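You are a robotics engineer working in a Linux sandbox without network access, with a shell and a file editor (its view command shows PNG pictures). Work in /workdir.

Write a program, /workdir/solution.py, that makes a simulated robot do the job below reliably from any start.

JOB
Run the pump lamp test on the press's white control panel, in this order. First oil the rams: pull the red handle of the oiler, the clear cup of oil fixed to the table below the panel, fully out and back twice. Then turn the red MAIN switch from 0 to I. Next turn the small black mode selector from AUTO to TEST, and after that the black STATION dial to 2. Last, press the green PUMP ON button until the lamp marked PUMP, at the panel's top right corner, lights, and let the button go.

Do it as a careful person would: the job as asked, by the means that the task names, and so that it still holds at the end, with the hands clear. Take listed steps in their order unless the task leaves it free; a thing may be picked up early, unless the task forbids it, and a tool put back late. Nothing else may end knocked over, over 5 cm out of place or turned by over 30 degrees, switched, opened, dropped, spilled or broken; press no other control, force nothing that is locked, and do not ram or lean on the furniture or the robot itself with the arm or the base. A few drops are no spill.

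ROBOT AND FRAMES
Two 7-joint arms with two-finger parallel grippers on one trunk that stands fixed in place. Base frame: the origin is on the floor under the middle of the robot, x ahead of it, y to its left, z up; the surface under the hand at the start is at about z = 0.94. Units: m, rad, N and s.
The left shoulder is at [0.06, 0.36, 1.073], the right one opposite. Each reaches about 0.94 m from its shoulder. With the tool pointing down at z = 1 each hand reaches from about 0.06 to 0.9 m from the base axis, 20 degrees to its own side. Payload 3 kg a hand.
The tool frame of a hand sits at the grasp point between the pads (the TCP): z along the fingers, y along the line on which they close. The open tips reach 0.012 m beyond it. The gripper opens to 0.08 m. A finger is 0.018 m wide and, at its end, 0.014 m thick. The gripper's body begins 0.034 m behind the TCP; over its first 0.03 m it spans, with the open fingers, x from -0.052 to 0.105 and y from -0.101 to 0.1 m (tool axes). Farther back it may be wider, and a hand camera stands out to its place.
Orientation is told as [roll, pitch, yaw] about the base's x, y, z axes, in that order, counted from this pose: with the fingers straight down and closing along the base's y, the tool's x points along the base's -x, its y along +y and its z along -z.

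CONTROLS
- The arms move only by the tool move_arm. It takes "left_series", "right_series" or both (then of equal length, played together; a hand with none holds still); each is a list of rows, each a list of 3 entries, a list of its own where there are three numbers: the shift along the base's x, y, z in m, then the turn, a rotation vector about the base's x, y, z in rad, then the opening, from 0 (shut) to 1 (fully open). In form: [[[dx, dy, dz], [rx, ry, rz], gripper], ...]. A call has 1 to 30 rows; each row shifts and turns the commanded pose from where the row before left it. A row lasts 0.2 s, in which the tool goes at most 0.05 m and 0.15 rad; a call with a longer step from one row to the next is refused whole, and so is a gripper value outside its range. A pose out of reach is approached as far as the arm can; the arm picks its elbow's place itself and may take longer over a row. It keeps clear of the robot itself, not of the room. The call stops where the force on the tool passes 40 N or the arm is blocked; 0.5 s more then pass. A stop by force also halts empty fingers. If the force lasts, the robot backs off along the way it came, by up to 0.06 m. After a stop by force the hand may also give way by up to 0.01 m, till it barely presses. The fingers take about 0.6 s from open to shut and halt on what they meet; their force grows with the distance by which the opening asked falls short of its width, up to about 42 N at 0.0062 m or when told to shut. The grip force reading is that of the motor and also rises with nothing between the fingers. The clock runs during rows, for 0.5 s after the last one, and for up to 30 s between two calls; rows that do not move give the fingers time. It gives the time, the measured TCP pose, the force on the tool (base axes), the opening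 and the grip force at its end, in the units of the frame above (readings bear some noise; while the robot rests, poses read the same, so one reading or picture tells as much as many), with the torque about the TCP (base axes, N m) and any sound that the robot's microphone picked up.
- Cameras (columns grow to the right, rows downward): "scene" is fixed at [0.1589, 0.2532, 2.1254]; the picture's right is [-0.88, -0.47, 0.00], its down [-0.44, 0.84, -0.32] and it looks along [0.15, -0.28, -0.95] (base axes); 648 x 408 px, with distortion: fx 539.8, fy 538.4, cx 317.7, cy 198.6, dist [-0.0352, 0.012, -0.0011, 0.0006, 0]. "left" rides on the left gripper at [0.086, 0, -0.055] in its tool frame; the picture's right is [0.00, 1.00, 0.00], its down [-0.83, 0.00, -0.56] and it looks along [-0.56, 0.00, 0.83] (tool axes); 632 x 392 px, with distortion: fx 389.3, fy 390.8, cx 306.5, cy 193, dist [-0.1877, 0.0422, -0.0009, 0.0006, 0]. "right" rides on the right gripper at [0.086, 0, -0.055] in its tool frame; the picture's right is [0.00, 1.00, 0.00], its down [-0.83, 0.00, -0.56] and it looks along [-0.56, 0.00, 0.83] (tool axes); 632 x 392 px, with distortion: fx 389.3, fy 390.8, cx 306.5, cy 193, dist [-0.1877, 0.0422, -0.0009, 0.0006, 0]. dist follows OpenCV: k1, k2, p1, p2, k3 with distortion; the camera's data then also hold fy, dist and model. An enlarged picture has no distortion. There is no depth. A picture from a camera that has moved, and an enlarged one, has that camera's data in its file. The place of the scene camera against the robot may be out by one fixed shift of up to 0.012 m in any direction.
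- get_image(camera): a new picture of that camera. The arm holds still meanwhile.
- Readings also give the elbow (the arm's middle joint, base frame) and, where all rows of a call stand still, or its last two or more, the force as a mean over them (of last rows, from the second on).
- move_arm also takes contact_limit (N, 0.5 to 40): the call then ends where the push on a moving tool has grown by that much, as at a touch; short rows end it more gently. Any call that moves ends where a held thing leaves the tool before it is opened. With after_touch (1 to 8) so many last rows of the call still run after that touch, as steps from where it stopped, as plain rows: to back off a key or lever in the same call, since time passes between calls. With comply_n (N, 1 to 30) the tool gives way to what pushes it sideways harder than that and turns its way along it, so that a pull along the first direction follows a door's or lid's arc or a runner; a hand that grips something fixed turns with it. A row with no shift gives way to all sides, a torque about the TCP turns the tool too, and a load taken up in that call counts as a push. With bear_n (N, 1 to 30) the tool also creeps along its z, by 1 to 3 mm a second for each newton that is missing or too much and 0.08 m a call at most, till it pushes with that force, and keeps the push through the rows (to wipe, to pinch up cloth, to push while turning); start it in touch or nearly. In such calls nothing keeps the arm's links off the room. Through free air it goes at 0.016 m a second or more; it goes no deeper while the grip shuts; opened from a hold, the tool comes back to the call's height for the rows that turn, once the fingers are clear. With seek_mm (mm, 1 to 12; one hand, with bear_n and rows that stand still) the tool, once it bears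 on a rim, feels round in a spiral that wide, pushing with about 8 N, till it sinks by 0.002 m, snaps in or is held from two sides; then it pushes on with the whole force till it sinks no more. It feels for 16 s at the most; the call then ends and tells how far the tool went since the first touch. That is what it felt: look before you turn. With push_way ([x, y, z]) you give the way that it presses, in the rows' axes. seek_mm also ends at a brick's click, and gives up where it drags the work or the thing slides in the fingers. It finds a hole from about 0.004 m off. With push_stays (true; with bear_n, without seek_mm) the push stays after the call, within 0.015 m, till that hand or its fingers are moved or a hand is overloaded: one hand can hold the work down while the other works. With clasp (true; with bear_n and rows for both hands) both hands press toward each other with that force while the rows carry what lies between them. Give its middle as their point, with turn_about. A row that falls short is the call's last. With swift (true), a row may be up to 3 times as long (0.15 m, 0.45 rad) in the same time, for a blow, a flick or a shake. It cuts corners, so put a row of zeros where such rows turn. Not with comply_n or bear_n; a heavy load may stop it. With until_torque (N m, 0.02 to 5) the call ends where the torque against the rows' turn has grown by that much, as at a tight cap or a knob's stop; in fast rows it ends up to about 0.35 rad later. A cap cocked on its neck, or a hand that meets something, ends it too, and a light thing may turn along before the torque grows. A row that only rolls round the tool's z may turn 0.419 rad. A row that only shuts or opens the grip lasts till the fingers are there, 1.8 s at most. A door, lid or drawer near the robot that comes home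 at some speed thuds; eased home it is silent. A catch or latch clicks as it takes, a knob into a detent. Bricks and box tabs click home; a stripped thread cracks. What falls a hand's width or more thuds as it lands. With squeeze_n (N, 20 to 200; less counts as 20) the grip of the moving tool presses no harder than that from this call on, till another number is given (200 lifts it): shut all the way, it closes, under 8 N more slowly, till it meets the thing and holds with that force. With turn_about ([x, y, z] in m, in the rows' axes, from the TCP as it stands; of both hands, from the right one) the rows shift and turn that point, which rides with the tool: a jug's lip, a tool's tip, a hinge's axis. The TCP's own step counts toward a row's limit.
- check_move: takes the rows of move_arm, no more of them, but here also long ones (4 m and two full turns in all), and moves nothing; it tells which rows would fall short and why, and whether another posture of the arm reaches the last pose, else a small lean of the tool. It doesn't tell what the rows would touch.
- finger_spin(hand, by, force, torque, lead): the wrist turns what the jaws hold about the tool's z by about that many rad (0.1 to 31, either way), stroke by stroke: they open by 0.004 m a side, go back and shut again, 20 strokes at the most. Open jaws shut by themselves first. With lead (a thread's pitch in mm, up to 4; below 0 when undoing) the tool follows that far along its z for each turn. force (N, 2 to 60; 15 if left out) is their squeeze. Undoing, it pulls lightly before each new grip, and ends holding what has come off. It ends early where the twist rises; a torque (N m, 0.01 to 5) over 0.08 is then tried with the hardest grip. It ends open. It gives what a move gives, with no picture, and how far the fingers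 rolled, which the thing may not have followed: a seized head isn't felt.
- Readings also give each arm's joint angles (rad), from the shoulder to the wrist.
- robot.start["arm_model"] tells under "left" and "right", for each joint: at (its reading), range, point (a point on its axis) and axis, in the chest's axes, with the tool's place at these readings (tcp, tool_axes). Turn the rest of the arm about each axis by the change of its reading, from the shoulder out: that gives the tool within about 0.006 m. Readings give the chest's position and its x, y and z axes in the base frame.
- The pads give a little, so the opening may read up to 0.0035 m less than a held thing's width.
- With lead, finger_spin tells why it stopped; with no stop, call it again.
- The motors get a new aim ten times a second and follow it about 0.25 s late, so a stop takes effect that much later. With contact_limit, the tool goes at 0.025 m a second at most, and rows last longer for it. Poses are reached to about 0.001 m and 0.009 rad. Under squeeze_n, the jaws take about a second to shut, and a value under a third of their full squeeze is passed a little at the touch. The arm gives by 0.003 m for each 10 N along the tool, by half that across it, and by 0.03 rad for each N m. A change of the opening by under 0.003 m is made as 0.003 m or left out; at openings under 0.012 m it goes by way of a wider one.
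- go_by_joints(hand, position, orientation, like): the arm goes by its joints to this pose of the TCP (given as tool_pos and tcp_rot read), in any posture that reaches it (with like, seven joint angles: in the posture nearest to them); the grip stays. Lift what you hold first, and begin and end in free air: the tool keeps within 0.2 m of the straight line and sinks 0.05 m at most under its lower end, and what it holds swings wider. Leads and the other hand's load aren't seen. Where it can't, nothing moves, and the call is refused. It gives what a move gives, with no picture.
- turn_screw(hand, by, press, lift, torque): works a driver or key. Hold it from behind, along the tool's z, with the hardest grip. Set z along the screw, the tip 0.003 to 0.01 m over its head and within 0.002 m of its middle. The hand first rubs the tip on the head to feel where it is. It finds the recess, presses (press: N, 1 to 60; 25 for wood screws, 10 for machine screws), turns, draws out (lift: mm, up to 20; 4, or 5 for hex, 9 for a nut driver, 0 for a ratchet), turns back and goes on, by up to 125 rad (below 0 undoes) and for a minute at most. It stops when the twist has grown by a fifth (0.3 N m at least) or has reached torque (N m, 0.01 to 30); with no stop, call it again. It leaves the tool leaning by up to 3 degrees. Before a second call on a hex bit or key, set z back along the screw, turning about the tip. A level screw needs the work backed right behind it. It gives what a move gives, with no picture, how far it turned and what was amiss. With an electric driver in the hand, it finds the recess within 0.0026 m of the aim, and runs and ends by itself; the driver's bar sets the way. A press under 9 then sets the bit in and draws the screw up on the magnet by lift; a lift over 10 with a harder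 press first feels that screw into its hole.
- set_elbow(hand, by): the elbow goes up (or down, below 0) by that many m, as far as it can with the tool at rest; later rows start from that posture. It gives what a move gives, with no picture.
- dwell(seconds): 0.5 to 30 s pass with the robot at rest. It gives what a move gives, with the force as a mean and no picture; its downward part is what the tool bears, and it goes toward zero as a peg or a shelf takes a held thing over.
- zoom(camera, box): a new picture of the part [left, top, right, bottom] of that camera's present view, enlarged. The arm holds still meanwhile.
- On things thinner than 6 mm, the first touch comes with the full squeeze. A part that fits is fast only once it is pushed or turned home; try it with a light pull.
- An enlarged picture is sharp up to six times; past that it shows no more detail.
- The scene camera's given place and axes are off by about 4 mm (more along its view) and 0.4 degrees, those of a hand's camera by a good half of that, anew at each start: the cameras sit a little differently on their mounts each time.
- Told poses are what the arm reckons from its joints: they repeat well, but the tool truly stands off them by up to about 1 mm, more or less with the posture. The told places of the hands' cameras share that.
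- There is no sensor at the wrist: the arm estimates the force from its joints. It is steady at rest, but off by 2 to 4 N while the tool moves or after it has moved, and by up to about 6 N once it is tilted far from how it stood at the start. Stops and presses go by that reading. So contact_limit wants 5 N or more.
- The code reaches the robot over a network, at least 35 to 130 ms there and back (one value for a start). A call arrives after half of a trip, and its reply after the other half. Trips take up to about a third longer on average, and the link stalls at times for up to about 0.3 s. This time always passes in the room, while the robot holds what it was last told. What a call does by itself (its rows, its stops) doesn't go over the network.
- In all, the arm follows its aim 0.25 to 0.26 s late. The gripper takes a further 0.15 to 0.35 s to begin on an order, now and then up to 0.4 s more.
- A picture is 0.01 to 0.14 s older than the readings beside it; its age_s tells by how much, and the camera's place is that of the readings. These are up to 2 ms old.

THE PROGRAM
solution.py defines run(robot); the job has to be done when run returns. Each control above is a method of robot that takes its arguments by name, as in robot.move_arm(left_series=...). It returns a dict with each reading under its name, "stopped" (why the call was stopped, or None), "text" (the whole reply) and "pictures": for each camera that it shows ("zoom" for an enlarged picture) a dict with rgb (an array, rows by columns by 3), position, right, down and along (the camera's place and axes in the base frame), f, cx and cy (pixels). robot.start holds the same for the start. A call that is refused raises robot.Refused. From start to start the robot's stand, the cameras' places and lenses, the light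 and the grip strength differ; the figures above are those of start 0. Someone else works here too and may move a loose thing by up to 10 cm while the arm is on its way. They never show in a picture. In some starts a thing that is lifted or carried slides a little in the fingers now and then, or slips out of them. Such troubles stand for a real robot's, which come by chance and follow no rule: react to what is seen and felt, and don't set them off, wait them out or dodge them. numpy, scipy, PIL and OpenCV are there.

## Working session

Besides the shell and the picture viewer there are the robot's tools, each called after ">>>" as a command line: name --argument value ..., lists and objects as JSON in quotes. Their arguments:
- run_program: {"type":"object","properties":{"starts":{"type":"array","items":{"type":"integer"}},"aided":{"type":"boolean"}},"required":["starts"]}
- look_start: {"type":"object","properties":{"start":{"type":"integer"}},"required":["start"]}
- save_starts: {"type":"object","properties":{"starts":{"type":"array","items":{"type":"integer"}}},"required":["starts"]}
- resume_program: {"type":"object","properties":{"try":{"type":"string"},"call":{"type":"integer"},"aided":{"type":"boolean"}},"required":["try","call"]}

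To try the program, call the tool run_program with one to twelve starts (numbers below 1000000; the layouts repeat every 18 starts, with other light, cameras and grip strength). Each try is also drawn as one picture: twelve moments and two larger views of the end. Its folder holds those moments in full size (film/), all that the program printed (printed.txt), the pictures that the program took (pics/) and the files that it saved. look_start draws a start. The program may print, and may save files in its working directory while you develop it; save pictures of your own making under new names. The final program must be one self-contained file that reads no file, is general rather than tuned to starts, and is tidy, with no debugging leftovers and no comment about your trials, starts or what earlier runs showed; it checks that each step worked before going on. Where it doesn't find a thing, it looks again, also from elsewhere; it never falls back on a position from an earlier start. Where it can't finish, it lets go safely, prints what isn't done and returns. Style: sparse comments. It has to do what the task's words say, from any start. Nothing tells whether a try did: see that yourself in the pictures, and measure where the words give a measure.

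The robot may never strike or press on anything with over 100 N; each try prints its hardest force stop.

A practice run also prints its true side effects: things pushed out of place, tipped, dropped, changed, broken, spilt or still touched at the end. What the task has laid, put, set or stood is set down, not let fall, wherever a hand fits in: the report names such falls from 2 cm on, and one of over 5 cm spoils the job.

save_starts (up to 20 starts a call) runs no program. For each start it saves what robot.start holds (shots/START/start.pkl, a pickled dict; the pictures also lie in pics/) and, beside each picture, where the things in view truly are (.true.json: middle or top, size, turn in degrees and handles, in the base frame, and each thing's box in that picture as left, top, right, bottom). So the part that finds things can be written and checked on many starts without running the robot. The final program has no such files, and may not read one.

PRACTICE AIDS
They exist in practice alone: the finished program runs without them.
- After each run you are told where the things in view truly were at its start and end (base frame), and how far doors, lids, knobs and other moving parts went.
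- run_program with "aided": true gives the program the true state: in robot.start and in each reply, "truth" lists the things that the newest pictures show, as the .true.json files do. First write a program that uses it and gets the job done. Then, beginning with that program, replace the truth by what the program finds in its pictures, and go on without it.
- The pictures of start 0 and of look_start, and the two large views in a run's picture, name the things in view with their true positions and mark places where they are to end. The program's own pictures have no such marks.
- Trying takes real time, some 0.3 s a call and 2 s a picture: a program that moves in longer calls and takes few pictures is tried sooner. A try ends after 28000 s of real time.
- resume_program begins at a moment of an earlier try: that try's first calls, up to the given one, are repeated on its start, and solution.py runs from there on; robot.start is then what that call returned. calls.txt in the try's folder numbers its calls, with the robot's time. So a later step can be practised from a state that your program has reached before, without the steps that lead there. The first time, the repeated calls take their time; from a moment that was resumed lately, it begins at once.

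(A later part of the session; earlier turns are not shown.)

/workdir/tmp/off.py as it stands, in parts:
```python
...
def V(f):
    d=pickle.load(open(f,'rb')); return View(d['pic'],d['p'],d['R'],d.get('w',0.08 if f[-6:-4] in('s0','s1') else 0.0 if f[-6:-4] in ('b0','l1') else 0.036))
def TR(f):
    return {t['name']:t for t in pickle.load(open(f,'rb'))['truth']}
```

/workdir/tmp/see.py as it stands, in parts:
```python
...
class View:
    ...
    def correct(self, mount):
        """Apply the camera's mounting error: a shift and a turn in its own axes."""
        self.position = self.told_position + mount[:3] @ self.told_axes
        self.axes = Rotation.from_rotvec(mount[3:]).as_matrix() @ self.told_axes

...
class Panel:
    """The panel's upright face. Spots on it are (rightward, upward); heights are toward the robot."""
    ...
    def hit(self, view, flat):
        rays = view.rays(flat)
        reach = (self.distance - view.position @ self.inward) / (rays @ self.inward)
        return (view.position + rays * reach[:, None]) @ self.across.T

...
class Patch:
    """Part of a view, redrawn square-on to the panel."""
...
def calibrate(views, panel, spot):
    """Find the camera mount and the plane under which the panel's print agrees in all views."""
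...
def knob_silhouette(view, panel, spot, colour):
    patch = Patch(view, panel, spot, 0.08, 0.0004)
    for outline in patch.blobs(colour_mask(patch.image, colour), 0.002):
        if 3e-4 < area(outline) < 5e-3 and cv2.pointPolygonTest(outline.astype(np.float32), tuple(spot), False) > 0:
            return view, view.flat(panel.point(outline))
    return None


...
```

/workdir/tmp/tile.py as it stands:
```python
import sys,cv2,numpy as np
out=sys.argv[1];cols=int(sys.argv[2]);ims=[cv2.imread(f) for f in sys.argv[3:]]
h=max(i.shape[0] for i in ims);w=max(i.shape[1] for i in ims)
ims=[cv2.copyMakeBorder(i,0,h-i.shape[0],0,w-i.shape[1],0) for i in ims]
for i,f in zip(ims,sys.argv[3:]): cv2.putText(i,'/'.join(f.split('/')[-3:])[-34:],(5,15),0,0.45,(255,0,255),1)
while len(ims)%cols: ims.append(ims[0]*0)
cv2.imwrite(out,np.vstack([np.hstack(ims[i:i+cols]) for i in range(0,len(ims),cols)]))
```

```bash
cd /workdir; cat tmp/see.py; echo ------; cat tmp/base.py; echo -----; cat tmp/t1.py; cat tmp/off.py
```

```text
"""Pump lamp test: oil the rams, set MAIN, mode and STATION, start the pump."""
from dataclasses import dataclass
from itertools import combinations, product

import cv2
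import numpy as np
from scipy import ndimage
from scipy.optimize import least_squares
from scipy.spatial.transform import Rotation

UP = np.array([0.0, 0.0, 1.0])
FINGERS_DOWN = np.diag([-1.0, 1.0, -1.0])
FINGERS_AHEAD = np.array([[0.0, 0.0, 1.0], [0.0, -1.0, 0.0], [1.0, 0.0, 0.0]])
TIP = 0.012
BAR_WIDTH = 0.012
DISC_HEIGHT = 0.010


class Failure(Exception):
    pass


def rolled(roll=0.0, pitch=0.0, yaw=0.0):
    """Tool axes, in degrees from fingers ahead and camera on top; pitch tips them down."""
    return Rotation.from_euler("xyz", [roll, pitch, yaw], degrees=True).as_matrix() @ FINGERS_AHEAD


def unit(v):
    return v / np.linalg.norm(v, axis=-1, keepdims=True)


def disc(radius):
    return cv2.getStructuringElement(cv2.MORPH_ELLIPSE, (2 * radius + 1, 2 * radius + 1))


# ---------------------------------------------------------------- pictures

class View:
    """A picture of the hand camera, with its geometry."""

    def __init__(self, picture, tcp, tool, opening):
        self.rgb = np.asarray(picture["rgb"])
        self.matrix = np.array([[picture["f"], 0, picture["cx"]],
                                [0, picture.get("fy", picture["f"]), picture["cy"]], [0, 0, 1.0]])
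        self.dist = np.array(picture.get("dist", np.zeros(5)), float)
        self.told_position = np.array(picture["position"], float)
        self.told_axes = np.array([picture[k] for k in ("right", "down", "along")], float)
        self.correct(np.zeros(6))
        self.clear = np.zeros(self.rgb.shape[:2], np.uint8)
        self.clear[2:-2, 2:-2] = 1
        for side in (-1, 1):
            finger = [(x, side * (opening / 2 + y), z) for x in (-0.015, 0.015)
                      for y, z in ((-0.006, TIP), (0.018, TIP), (-0.006, -0.015), (0.034, -0.015))]
            pixels = self.project(tcp + np.array(finger) @ tool.T).astype(np.int32)
            cv2.fillConvexPoly(self.clear, cv2.convexHull(pixels), 0)

    def correct(self, mount):
        """Apply the camera's mounting error: a shift and a turn in its own axes."""
        self.position = self.told_position + mount[:3] @ self.told_axes
        self.axes = Rotation.from_rotvec(mount[3:]).as_matrix() @ self.told_axes

    def flat(self, points):
        local = (points - self.position) @ self.axes.T
        return local[..., :2] / np.maximum(local[..., 2:], 1e-3)

    def project(self, points):
        x, y = np.moveaxis(self.flat(points), -1, 0)
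        k1, k2, p1, p2, k3 = self.dist
        r2 = np.minimum(x * x + y * y, 1.6)
        radial = 1 + r2 * (k1 + r2 * (k2 + r2 * k3))
        xd = x * radial + 2 * p1 * x * y + p2 * (r2 + 2 * x * x)
        yd = y * radial + 2 * p2 * x * y + p1 * (r2 + 2 * y * y)
        return np.stack([xd, yd], -1) * self.matrix.diagonal()[:2] + self.matrix[:2, 2]

    def undistort(self, pixels):
        pixels = np.array(pixels, float).reshape(-1, 1, 2)
        return cv2.undistortPointsIter(pixels, self.matrix, self.dist, None, None, (3, 30, 1e-9))[:, 0]

    def rays(self, flat):
        return unit(np.c_[flat, np.ones(len(flat))] @ self.axes)

    def sample(self, points):
        """Colours at a grid of points, and where they are in sight."""
        pixels = self.project(points).astype(np.float32)
        x, y = pixels[..., 0], pixels[..., 1]
        seen = cv2.remap(self.clear, x, y, cv2.INTER_NEAREST) > 0
        colours = cv2.remap(self.rgb, x, y, cv2.INTER_LINEAR, borderMode=cv2.BORDER_REPLICATE)
        return colours, seen


def triangulate(a, flat_a, b, flat_b):
    """Nearest points to pairs of rays, and the gaps between the rays."""
    ra, rb, base = a.rays(flat_a), b.rays(flat_b), b.position - a.position
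    cos = np.sum(ra * rb, 1)
    sin2 = np.maximum(1 - cos ** 2, 1e-9)
    pa = a.position + ra * ((ra @ base - cos * (rb @ base)) / sin2)[:, None]
    pb = b.position + rb * ((cos * (ra @ base) - rb @ base) / sin2)[:, None]
    return (pa + pb) / 2, np.linalg.norm(pa - pb, axis=1)


def balanced(rgb, seen=None):
    """Colours as fractions of the white paint that fills most of the picture."""
    pixels = rgb.reshape(-1, 3) if seen is None else rgb[seen]
    level = pixels.min(1)
    return rgb / np.maximum(np.median(pixels[level >= np.median(level)], 0), 1)


def colour_mask(image, colour):
    r, g, b = np.moveaxis(image, -1, 0)
    if colour == "red":
        return (r > 1.5 * np.maximum(g, b)) & (r - g > np.maximum(1.7 * (g - b), 0.08))
    if colour == "yellow":
        return (g > 1.5 * b) & (r > 0.95 * g) & (r < 1.75 * g) & (g > 0.35)
    if colour == "green":
        return (g > 1.6 * r) & (g > 1.25 * b) & (g > 0.35)
    return image.max(-1) < 0.42


def outlines(mask, thin=0):
    """Outlines of the mask's blobs, with holes filled and strokes under 2 * thin pixels removed."""
    mask = ndimage.binary_fill_holes(mask).astype(np.uint8)
    mask = cv2.morphologyEx(mask, cv2.MORPH_OPEN, disc(thin))
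    return [c[:, 0] for c in cv2.findContours(mask, cv2.RETR_EXTERNAL, cv2.CHAIN_APPROX_NONE)[0]]


def middle(outline):
    m = cv2.moments(outline.astype(np.float32))
    return np.array([m["m10"], m["m01"]]) / m["m00"]


AROUND = np.linspace(0, 2 * np.pi, 36, endpoint=False)
CIRCLE = np.stack([np.cos(AROUND), np.sin(AROUND)], 1)


def fit_shape(model, guess, silhouettes, slack):
    """Fit the points model(x) to silhouettes [(view, flat outline)] by their extents all round.

    Returns x and the misfit in pixels. slack is how far x may stray from the guess.
    """
    extents = [(outline @ CIRCLE.T).max(0) for _, outline in silhouettes]

    def errors(step):
        points = model(guess + step * slack)
        return np.concatenate([((view.flat(points) @ CIRCLE.T).max(0) - extent) * view.matrix[0, 0]
                               for (view, _), extent in zip(silhouettes, extents)] + [step])

    fit = least_squares(errors, np.zeros(len(guess)), loss="soft_l1", max_nfev=40)
    return guess + fit.x * slack, np.abs(fit.fun[:-len(guess)]).mean()


def features(rgb, seen):
    grey = cv2.normalize(cv2.cvtColor(rgb, cv2.COLOR_RGB2GRAY), None, 0, 255, cv2.NORM_MINMAX)
    points, marks = cv2.SIFT_create(1500, contrastThreshold=0.025, enable_precise_upscale=True) \
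        .detectAndCompute(grey, seen.astype(np.uint8))
    return np.array([p.pt for p in points]).reshape(-1, 2), marks


def matches(marks_a, marks_b):
    if marks_a is None or marks_b is None:
        return np.zeros((2, 0), int)
    found = cv2.BFMatcher(crossCheck=True).match(marks_a, marks_b)
    return np.array([(m.queryIdx, m.trainIdx) for m in found if m.distance < 260], int).reshape(-1, 2).T


# ---------------------------------------------------------------- the panel

class Panel:
    """The panel's upright face. Spots on it are (rightward, upward); heights are toward the robot."""

    def __init__(self, heading, distance):
        self.heading, self.distance = heading, distance
        self.inward = np.array([np.cos(heading), np.sin(heading), 0.0])
        self.across = np.array([np.cross(self.inward, UP), UP])

    def point(self, spot, height=0.0):
        return np.asarray(spot) @ self.across + (self.distance - np.asarray(height))[..., None] * self.inward

    def hit(self, view, flat):
        rays = view.rays(flat)
        reach = (self.distance - view.position @ self.inward) / (rays @ self.inward)
        return (view.position + rays * reach[:, None]) @ self.across.T

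    def tool(self, roll=0.0, pitch=0.0, yaw=0.0):
        return rolled(roll, pitch, yaw + np.degrees(self.heading))


class Patch:
    """Part of a view, redrawn square-on to the panel."""

    def __init__(self, view, panel, centre, half, pixel, height=0.0):
        self.pixel, self.corner = pixel, np.asarray(centre) + [-half, half]
        steps = np.arange(round(2 * half / pixel) + 1)
        self.rgb, self.seen = view.sample(panel.point(self.spots(np.stack(np.meshgrid(steps, steps), -1)), height))
        self.image = balanced(self.rgb, self.seen) if self.seen.any() else np.ones(self.rgb.shape)

    def spots(self, pixels):
        return self.corner + pixels * [self.pixel, -self.pixel]

    def blobs(self, mask, thin=0.0):
        """Outlines, as spots, of the blobs that are wholly in sight."""
        inside = cv2.erode(self.seen.astype(np.uint8), disc(2), borderValue=0)
        return [self.spots(o) for o in outlines(mask & self.seen, round(thin / self.pixel))
                if inside[o[:, 1], o[:, 0]].all() and cv2.contourArea(o) > 8]


def area(outline):
    return cv2.contourArea(outline.astype(np.float32) * 1000) / 1e6


def centre(outline):
    return middle(outline * 1000) / 1000


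def find_panel(a, b):
    """The upright plane that holds most of the detail in two views, and the middle of that detail."""
    found = [features(view.rgb, view.clear) for view in (a, b)]
    i, j = matches(found[0][1], found[1][1])
    if len(i) < 20:
        return None
    points, gaps = triangulate(a, a.undistort(found[0][0][i]), b, b.undistort(found[1][0][j]))
    depth = (points - a.position) @ a.axes[2]
    points = points[(gaps < 0.002) & (depth > 0.14) & (depth < 0.9)]
    best, most = None, 0
    for heading in np.radians(np.arange(-35, 36, 1.0)):
        distances = points @ [np.cos(heading), np.sin(heading), 0]
        for near in np.abs(distances[:, None] - distances) < 0.004:
            if near.sum() > max(most, 14) and np.subtract(*np.percentile(points[near, 2], [90, 10])) > 0.03:
                best, most = points[near], near.sum()
    if best is None:
        return None
    slope, offset = np.polyfit(best[:, 1], best[:, 0], 1)
    panel = Panel(-np.arctan(slope), offset / np.hypot(1, slope))
    return panel, np.median(best, 0) @ panel.across.T


def calibrate(views, panel, spot):
    """Find the camera mount and the plane under which the panel's print agrees in all views."""
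    found = []
    for view in views:
        patch = Patch(view, panel, spot, 0.22, 0.0008)
        pixels, marks = features(patch.rgb, cv2.erode(patch.seen.astype(np.uint8), disc(8)))
        spots = patch.spots(pixels)
        found.append((spots, view.flat(panel.point(spots)), marks))
    pairs = []
    for a, b in combinations(range(len(views)), 2):
        i, j = matches(found[a][2], found[b][2])
        near = np.linalg.norm(found[a][0][i] - found[b][0][j], axis=1) < 0.025
        pairs.append((views[a], found[a][1][i[near]], views[b], found[b][1][j[near]]))
    scale = np.array([0.0025] * 3 + [0.004] * 3 + [0.05, 0.02])

    def apply(x):
        for view in views:
            view.correct(x[:6] * scale[:6])
        return Panel(panel.heading + x[6] * scale[6], panel.distance + x[7] * scale[7])

    def errors(x):
        plane = apply(x)
        gaps = [(plane.hit(a, fa) - plane.hit(b, fb)).ravel() for a, fa, b, fb in pairs]
        return np.concatenate(gaps + [0.0005 * x]) * 1000

    x = np.zeros(8)
    for tolerance in (4.0, 1.5, 0.6):
        fit = least_squares(errors, x, loss="cauchy", f_scale=tolerance)
        x = fit.x
    agreeing = np.sum(np.linalg.norm(fit.fun[:-8].reshape(-1, 2), axis=1) < 1.0)
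    return apply(x), x[:6] * scale[:6], agreeing


def find_main(view, panel, spot):
    """MAIN is the red knob on a square yellow plate; the emergency stop's plate is round."""
    patch = Patch(view, panel, spot, 0.3, 0.001)
    red = patch.blobs(colour_mask(patch.image, "red"), 0.003)
    yellow = cv2.morphologyEx(colour_mask(patch.image, "yellow").astype(np.uint8), cv2.MORPH_CLOSE, disc(4))
    for outline in patch.blobs(yellow > 0):
        low, high = outline.min(0), outline.max(0)
        size, mid = high - low, (low + high) / 2
        corners = [np.linalg.norm(outline - [u, high[1]], axis=1).min() for u in (low[0], high[0])]
        if (0.05 < size[0] < 0.1 and max(corners) < 0.11 * size[0]
                and any(np.linalg.norm(centre(o) - mid) < 0.6 * size[0] for o in red)):
            return np.array([mid[0], high[1] - 0.55 * size[0]])
    return None


def dial(angle):
    """The direction on the panel at this many degrees clockwise from straight up."""
    return np.stack([np.sin(np.radians(angle)), np.cos(np.radians(angle))], -1)


def bearing(offset):
    return np.degrees(np.arctan2(offset[0], offset[1]))


@dataclass
class Knob:
    colour: str
    spot: np.ndarray
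    angle: float
    radius: float
    reach: float
    height: float


def knob_silhouette(view, panel, spot, colour):
    patch = Patch(view, panel, spot, 0.08, 0.0004)
    for outline in patch.blobs(colour_mask(patch.image, colour), 0.002):
        if 3e-4 < area(outline) < 5e-3 and cv2.pointPolygonTest(outline.astype(np.float32), tuple(spot), False) > 0:
            return view, view.flat(panel.point(outline))
    return None


def stripe_contrast(views, panel, knob, angle):
    """How clearly a white line shows on the knob's face in that direction."""
    along = knob.spot + np.linspace(0.35, 0.75, 8)[:, None, None] * knob.reach * dial(angle)
    points = panel.point(along + np.linspace(-0.005, 0.005, 21)[:, None] * dial(angle + 90), knob.height)
    found = []
    for view in views:
        colours, seen = view.sample(points)
        if seen.all():
            profile = np.median(colours.min(-1), 0) / np.percentile(view.rgb.min(-1), 75)
            found.append(max(profile[k] - max(profile[k - 6], profile[k + 6]) for k in range(6, 15)))
    return np.median(found) if found else 0.0


def fit_knob(views, panel, spot, colour, known=None):
    """Fit a disc with a bar across it. None unless it fits and bears a pointer."""
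    silhouettes = [s for s in (knob_silhouette(view, panel, spot, colour) for view in views) if s]
    if len(silhouettes) < (1 if known else 2):
        return None
    corners = np.array(list(product((-1, 1), (-1, 1))))

    def model(x):
        rim = x[:2] + x[3] * CIRCLE
        bar = x[:2] + corners @ [x[4] * dial(x[2]), 0.4 * BAR_WIDTH * dial(x[2] + 90)]
        return np.vstack([panel.point(rim), panel.point(rim, DISC_HEIGHT),
                          panel.point(bar, DISC_HEIGHT), panel.point(bar, x[5])])

    size = [known.radius, known.reach, known.height] if known else [0.017, 0.017, 0.03]
    slack = np.array([0.001, 0.001, 60, 0.0003, 0.0003, 0.0005] if known else [0.01, 0.01, 60, 0.005, 0.005, 0.01])
    x, misfit = min((fit_shape(model, np.r_[spot, angle, size], silhouettes, slack) for angle in (-60, 0, 60)),
                    key=lambda fit: fit[1])
    knob = Knob(colour, x[:2], *x[2:])
    contrast, angle = max((stripe_contrast([s[0] for s in silhouettes], panel, knob, a), a) for a in (x[2], x[2] + 180))
    knob.angle = (angle + 180) % 360 - 180
    knob.q = (len(silhouettes), round(misfit, 2), round(contrast, 2))
    return knob


def shared_blobs(views, panel, spot, colour, half, height=0.0):
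    """Blobs that have this colour in every view that shows them, and show in two at least."""
    patches = [Patch(view, panel, spot, half, 0.001, height) for view in views]
    agreed = np.all([colour_mask(p.image, colour) | ~p.seen for p in patches], 0)
    agreed &= np.sum([p.seen for p in patches], 0) >= 2
    agreed = cv2.morphologyEx(agreed.astype(np.uint8), cv2.MORPH_CLOSE, disc(2))
    return [patches[0].spots(o) for o in outlines(agreed, 7)]
------
import pickle
import numpy as np
import cv2
from scipy.spatial.transform import Rotation as Rot
np.set_printoptions(precision=4,suppress=True,linewidth=200)
DOWN=np.diag([-1.,1,-1])
def face(roll=0,pitch=0,yaw=0):
    return Rot.from_euler('xyz',[roll,pitch,yaw],degrees=True).as_matrix()@np.array([[0,0,1.],[0,-1,0],[1,0,0]])
class Arm:
    def __init__(s,robot):
        s.r=robot; s.last=robot.start; s.grip=min(1.0,robot.start['right_gripper_width']/0.08); s.n=0
    @property
    def p(s): return np.array(s.last['right_tool_pos'])
    @property
    def R(s): return Rot.from_euler('xyz',s.last['right_tcp_rot']).as_matrix()@DOWN
    def log(s,tag):
        l=s.last
        if tag=='go' and not l['stopped'] and 'reach' not in l['text']: return
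        print(tag,'t',l['clock'],'p',s.p,'rpy',Rot.from_matrix(s.R@face().T).as_euler('xyz',degrees=True).round(1),'F',l['right_wrist_force'],'T',l['right_wrist_torque'],'w',l['right_gripper_width'],'gf',l['right_grip_force'],'q',l['right_joint angles'],'stop',l['stopped'])
        ex=[x for x in l['text'].split('\n') if not x.startswith(('left_','right_','chest','clock','truth','right joints'))]
        if ex: print('     ',ex)
    def rows(s,rows,tag='',**k):
        s.last=s.r.move_arm(right_series=rows,**k); s.grip=rows[-1][2]; s.log(tag); return s.last
    def go(s,p=None,R=None,grip=None,step=0.03,rstep=0.12,tag='go',**k):
        p=s.p if p is None else np.array(p,float); R=s.R if R is None else R
        g=s.grip if grip is None else grip
        d=p-s.p; rv=Rot.from_matrix(R@s.R.T).as_rotvec()
        n=int(max(1,np.ceil(np.linalg.norm(d)/step),np.ceil(np.linalg.norm(rv)/rstep)))
        rows=[[list(map(float,d/n)),list(map(float,rv/n)),g]]*n
        for i in range(0,n,30):
            s.rows(rows[i:i+30],tag,**k)
            if s.last['stopped']: break
        return s.last
    def shot(s,name,cam='right'):
        s.log(name)
        r=s.r.get_image(camera=cam); pic=r['pictures'][cam]
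        pickle.dump(dict(pic=pic,truth=r.get('truth'),p=s.p,R=s.R),open(name+'.pkl','wb'))
        cv2.imwrite(name+'.png',pic['rgb'][...,::-1]); return r
-----
from off import *
for run in sorted(glob.glob('../runs/008_*')):
    v={k:V(f'{run}/{k}.pkl') for k in 's0 s1 s2 s3 s4 s5 s6 k0 k1 k2 e0 e1 e2'.split()}
    T=TR(run+'/s3.pkl')
    panel,spot=find_panel(v['s0'],v['s1'])
    m=find_main(v['s0'],panel,spot); m1=find_main(v['s1'],panel,spot); m3=find_main(v['s3'],panel,spot)
    print(run,np.degrees(panel.heading),panel.distance,spot,m,m1,m3)
    panel,mount,n=calibrate([v[k] for k in 's0 s1 s3 s5 s6'.split()],panel,m3+[-0.06,0.07])
    print('   ','%.2f %.4f'%(np.degrees(panel.heading),panel.distance),mount,n)
    for x in v.values(): x.correct(mount)
    vs=[v[k] for k in 's3 s5 s6'.split()]
    for col in 'red','dark':
      for o in shared_blobs(vs,panel,m3+[-0.06,0.05],col,0.25):
        t=time.time()
        k=fit_knob(vs,panel,centre(o),col) if area(o)<3e-3 else None
        print('     ',col,panel.point(centre(o)),'%.0f'%(area(o)*1e6),k and (panel.point(k.spot),np.array([k.angle,k.radius,k.reach,k.height]),k.q),'%.1f'%(time.time()-t))
        if k and k.q[2]>0.2:
            i=0 if col=='red' else 1 if k.radius<0.016 else 2
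            k=fit_knob(vs+[v['k%d'%i]],panel,k.spot,col)
            print('           +close',panel.point(k.spot),np.array([k.angle,k.radius,k.reach,k.height]),k.q)
            for n in 'ke':
                k2=fit_knob([v[n+str(i)]],panel,k.spot,col,k)
                print('           ',n,k2 and (panel.point(k2.spot),round(k2.angle,1),k2.q))
import pickle,sys,time,glob
from see import *
np.set_printoptions(precision=4,suppress=True,linewidth=200)
def V(f):
    d=pickle.load(open(f,'rb')); return View(d['pic'],d['p'],d['R'],d.get('w',0.08 if f[-6:-4] in('s0','s1') else 0.0 if f[-6:-4] in ('b0','l1') else 0.036))
def TR(f):
    return {t['name']:t for t in pickle.load(open(f,'rb'))['truth']}
```

```bash
cd /workdir; cat solution.py | tail -n 120; ls runs runs/008_start5
```

```text
import pickle
import numpy as np
import cv2
from scipy.spatial.transform import Rotation as Rot
np.set_printoptions(precision=4,suppress=True,linewidth=200)
DOWN=np.diag([-1.,1,-1])
def face(roll=0,pitch=0,yaw=0):
    return Rot.from_euler('xyz',[roll,pitch,yaw],degrees=True).as_matrix()@np.array([[0,0,1.],[0,-1,0],[1,0,0]])
class Arm:
    def __init__(s,robot):
        s.r=robot; s.last=robot.start; s.grip=min(1.0,robot.start['right_gripper_width']/0.08); s.n=0
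    @property
    def p(s): return np.array(s.last['right_tool_pos'])
    @property
    def R(s): return Rot.from_euler('xyz',s.last['right_tcp_rot']).as_matrix()@DOWN
    def log(s,tag):
        l=s.last
        if tag=='go' and not l['stopped'] and 'reach' not in l['text']: return
        print(tag,'t',l['clock'],'p',s.p,'rpy',Rot.from_matrix(s.R@face().T).as_euler('xyz',degrees=True).round(1),'F',l['right_wrist_force'],'T',l['right_wrist_torque'],'w',l['right_gripper_width'],'gf',l['right_grip_force'],'q',l['right_joint angles'],'stop',l['stopped'])
        ex=[x for x in l['text'].split('\n') if not x.startswith(('left_','right_','chest','clock','truth','right joints'))]
        if ex: print('     ',ex)
    def rows(s,rows,tag='',**k):
        s.last=s.r.move_arm(right_series=rows,**k); s.grip=rows[-1][2]; s.log(tag); return s.last
    def go(s,p=None,R=None,grip=None,step=0.03,rstep=0.12,tag='go',**k):
        p=s.p if p is None else np.array(p,float); R=s.R if R is None else R
        g=s.grip if grip is None else grip
        d=p-s.p; rv=Rot.from_matrix(R@s.R.T).as_rotvec()
        n=int(max(1,np.ceil(np.linalg.norm(d)/step),np.ceil(np.linalg.norm(rv)/rstep)))
        rows=[[list(map(float,d/n)),list(map(float,rv/n)),g]]*n
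        for i in range(0,n,30):
            s.rows(rows[i:i+30],tag,**k)
            if s.last['stopped']: break
        return s.last
    def shot(s,name,cam='right'):
        s.log(name)
        r=s.r.get_image(camera=cam); pic=r['pictures'][cam]
        pickle.dump(dict(pic=pic,truth=r.get('truth'),p=s.p,R=s.R),open(name+'.pkl','wb'))
        cv2.imwrite(name+'.png',pic['rgb'][...,::-1]); return r
def run(robot):
    a=Arm(robot)
    T={t['name']:t for t in robot.start['truth']}
    H=lambda n:np.array(T[n]['handles'][0])
    X=np.array([1.,0,0]);Z=np.array([0,0,1.]);Y=np.array([0,1.,0])
    M=np.array(T['main switch']['pivot'])
    a.shot('s0')
    a.go(a.p+[-0.02,-0.06,-0.03]); a.shot('s1')
    a.go(M+[-0.22,-0.03,0.17],face(0,90,270))
    a.go(M+[-0.22,0.0,0.14],face(0,80,350),grip=0.45)
    a.go(M+[-0.20,0.06,0.12],face(0,40,5)); a.shot('s2')
    a.go(M+[-0.17,0.06,0.11],face(0,0,0)); a.shot('s3')
    a.go(M+[-0.16,0.03,0.23],face(0,-20,0)); a.shot('s4')
    a.go(M+[-0.17,0.04,0.07],face(70,0,5)); a.shot('s5')
    a.go(M+[-0.16,0.12,0.06],face(-70,0,12)); a.shot('s6')
    a.go(M+[-0.27,0.08,0.02],face(0,38,10)); a.shot('s7')
    h=H('oiler handle')
    a.go(h+[-0.06,-0.01,0.11],face(0,38,0)); a.shot('s8')
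    R=face(-90,38,0)
    a.go(h-Y*0.019-R[:,2]*0.08+Z*0.02,R); a.shot('s9')
    a.go(h-Y*0.019-R[:,2]*0.045,R); a.shot('s10')
    a.go(h-Y*0.019-R[:,2]*0.08+Z*0.02,R)
    a.go(M+[-0.27,0.06,0.02],face(-45,30,10))
    a.go(M+[-0.12,0.0,0.02],face(-90,0,0))
    for i,(n,a0,a1) in enumerate([('main switch',-90,0),('mode selector',-40,40),('station selector',60,-20)]):
        h=H(n)
        a.go(h-X*0.055,face(a0)); a.shot('k%d'%i)
        a.go(h-X*0.006,face(a0),step=0.01)
        a.rows([[[0,0,0],[0,0,0],0]],'shut',squeeze_n=20)
        a.rows([[[0,0,0],[float(np.radians(a1-a0))/15,0,0],0]]*15,'turn',until_torque=1.0)
        a.rows([[[0,0,0],[0,0,0],0.45]],'open')
        a.go(h-X*0.055,face(a1)); a.shot('e%d'%i)
    h=H('pump on button')
    a.go(h-X*0.06,face(0),grip=0); a.shot('b0')
    a.go(h-X*0.018,face(0))
    a.rows([[[0.002,0,0],[0,0,0],0]]*9,'press',contact_limit=8)
    a.shot('l0','scene')
    a.go(h-X*0.06,face(0))
    a.go(M+[-0.16,0.03,0.23],face(0,-20,0)); a.shot('l1')
runs:
002_start1
003_start0
004_start0
005_start5
006_start14
007_start14
008_start12
008_start13
008_start5
008_start7

runs/008_start5:
b0.pkl
b0.png
calls.txt
e0.pkl
e0.png
e1.pkl
e1.png
e2.pkl
e2.png
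film
film.png
k0.pkl
k0.png
k1.pkl
k1.png
k2.pkl
k2.png
l0.pkl
l0.png
l1.pkl
l1.png
pics
printed.txt
s0.pkl
s0.png
s1.pkl
s1.png
s10.pkl
s10.png
s2.pkl
s2.png
s3.pkl
s3.png
s4.pkl
s4.png
s5.pkl
s5.png
s6.pkl
s6.png
s7.pkl
s7.png
s8.pkl
s8.png
s9.pkl
s9.png
solution.py
```

```bash
cd /workdir; python3 tmp/tile.py tmp/o1.png 3 runs/008_start5/s{0,1,2,3,4,5,6,7,8}.png; python3 tmp/tile.py tmp/o2.png 3 runs/008_start7/s{0,1,2,3,4,5,6,7,8}.png
```

```text
(no output)
```

View /workdir/tmp/o1.png

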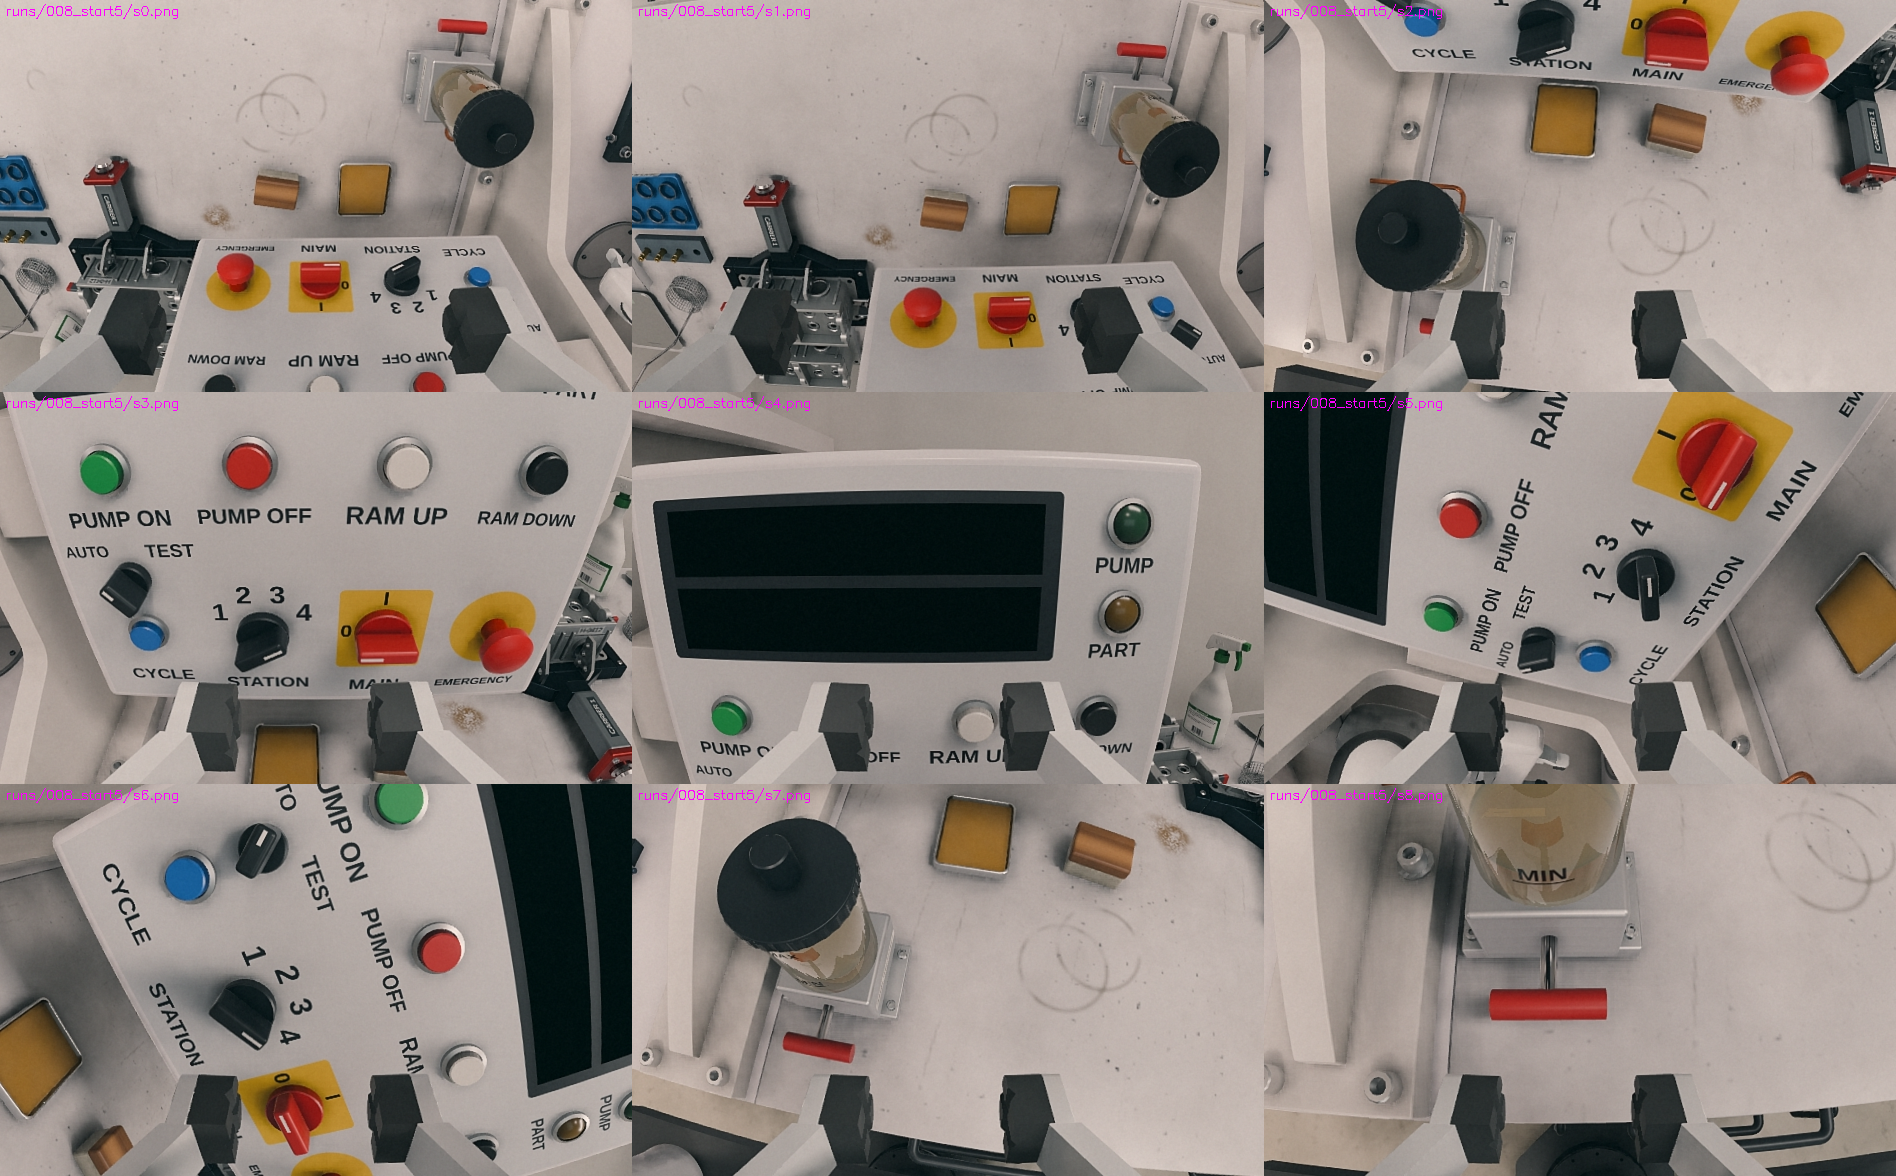

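View /workdir/tmp/o2.png

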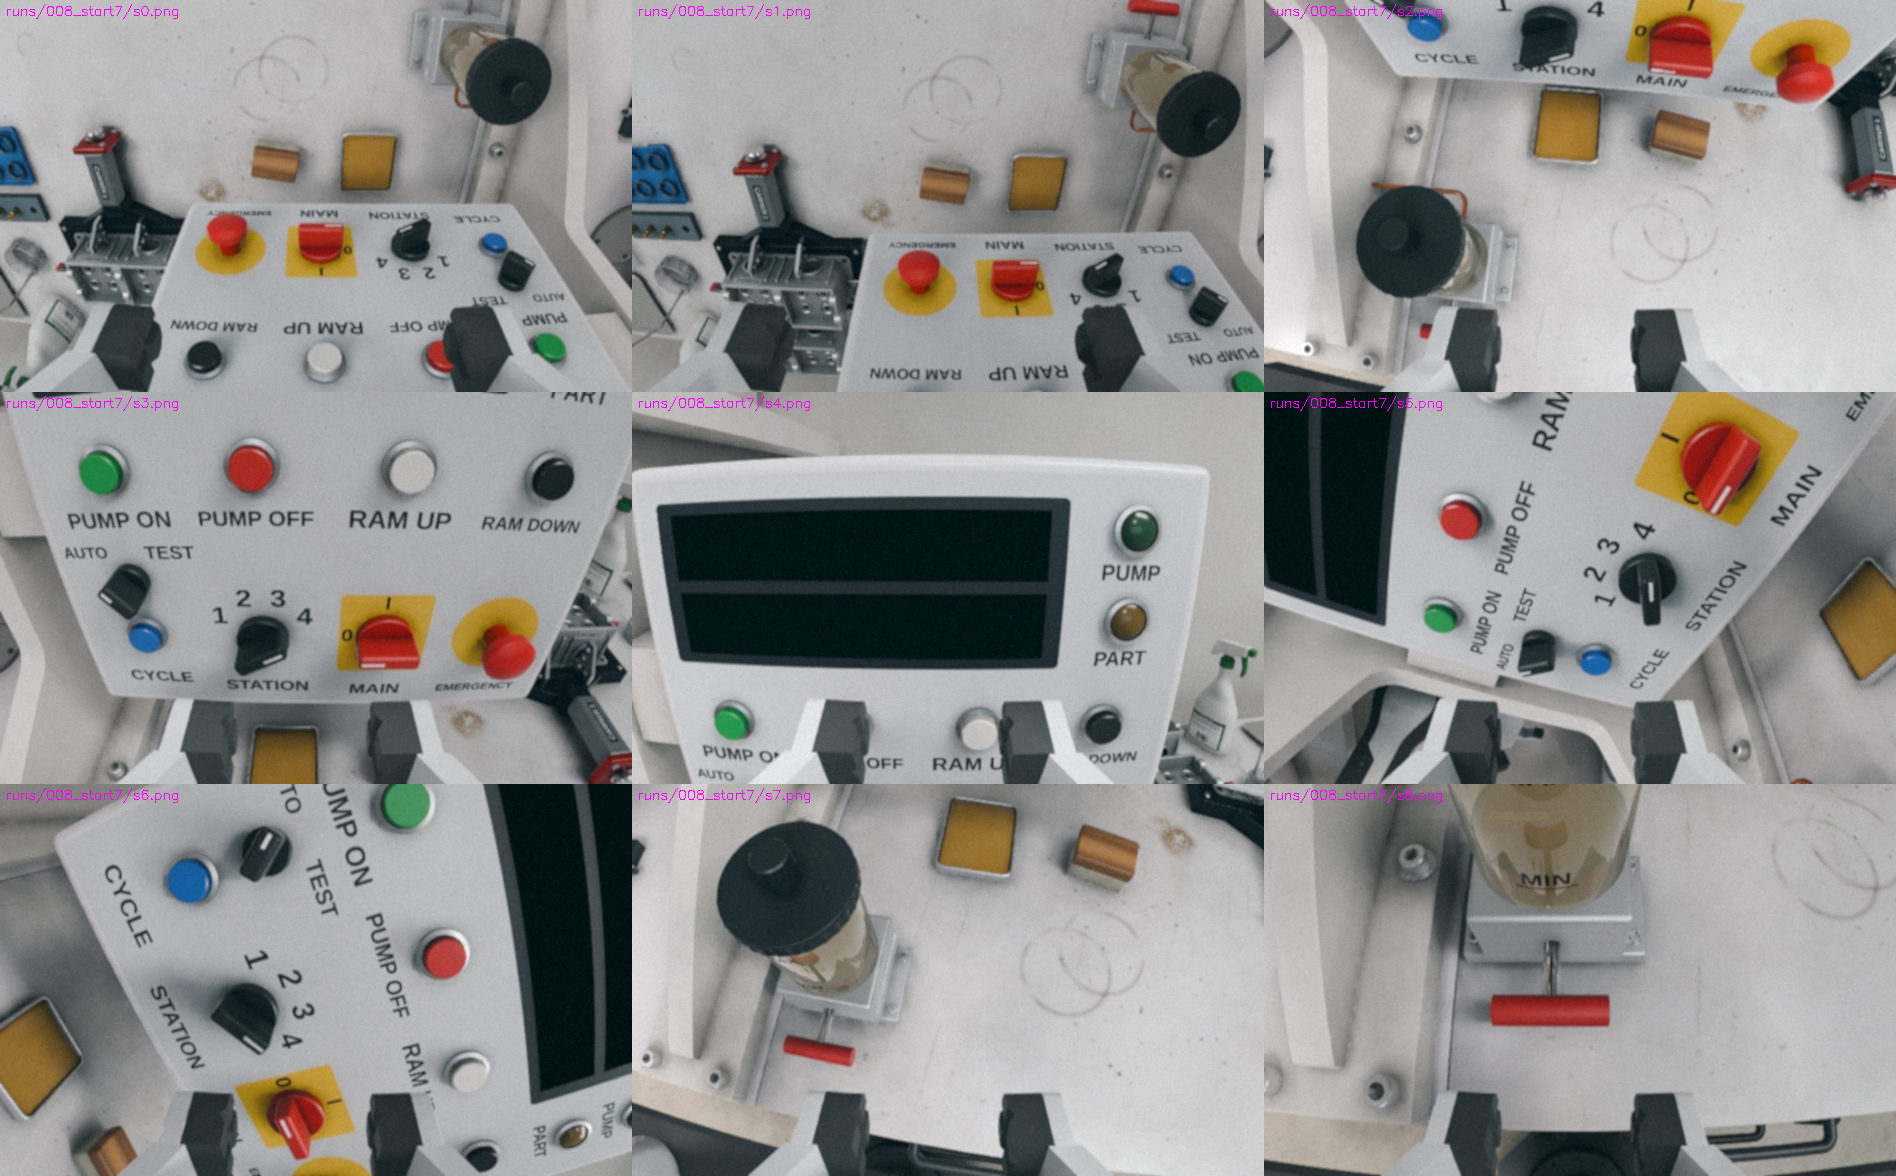

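```bash
cd /workdir/tmp; cat > t3.py <<'E'
from off import *
rowsimg=[]
for run in sorted(glob.glob('../runs/008_*')):
    v={k:V(f'{run}/{k}.pkl') for k in 's0 s1 s2 s3 s4 s5 s6 k0 k1 k2 e0 e1 e2'.split()}
    T=TR(run+'/s3.pkl')
    P=lambda n:np.array(T[n]['pivot'])
    M=P('main switch'); m3=np.array([-M[1],M[2]])
    panel,mount,n=calibrate([v[k] for k in 's0 s1 s3 s5 s6'.split()],Panel(0,0.55),m3+[-0.06,0.07])
    print(run,'%.2f %.4f'%(np.degrees(panel.heading),panel.distance),mount,n,P('mode selector'))
    for x in v.values(): x.correct(mount)
    row=[]
    for k in 's3 s5 s6 k1 e1'.split():
        p=P('mode selector'); spot=np.array([-p[1],p[2]])
        pa=Patch(v[k],panel,spot,0.045,0.00025)
        im=pa.rgb.copy()
        s=knob_silhouette(v[k],panel,spot,'dark')
        if s:
            o=panel.hit(*s); px=((o-pa.corner)/[pa.pixel,-pa.pixel]).round().astype(int)
            cv2.polylines(im,[px],True,(255,0,255),1)
        cv2.circle(im,(180,180),52,(0,255,0),1)
        row.append(im)
    rowsimg.append(np.hstack(row))
cv2.imwrite('o1.png',np.vstack(rowsimg)[...,::-1])
E
python3 t3.py
```

```text
../runs/008_start12 0.10 0.5499 [ 0.0004  0.0006 -0.0042  0.0019 -0.0002  0.0029] 717 [0.55  0.067 1.265]
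../runs/008_start13 -0.01 0.5495 [-0.0008  0.001   0.0003  0.0018  0.0043  0.0005] 880 [0.55  0.017 1.265]
../runs/008_start5 -0.03 0.5497 [ 0.0004  0.0023 -0.0027 -0.0006 -0.0057 -0.0018] 633 [0.55  0.067 1.265]
../runs/008_start7 0.01 0.5492 [ 0.0011 -0.0014  0.0007 -0.0007  0.0006  0.0037] 641 [0.55  0.017 1.265]
```

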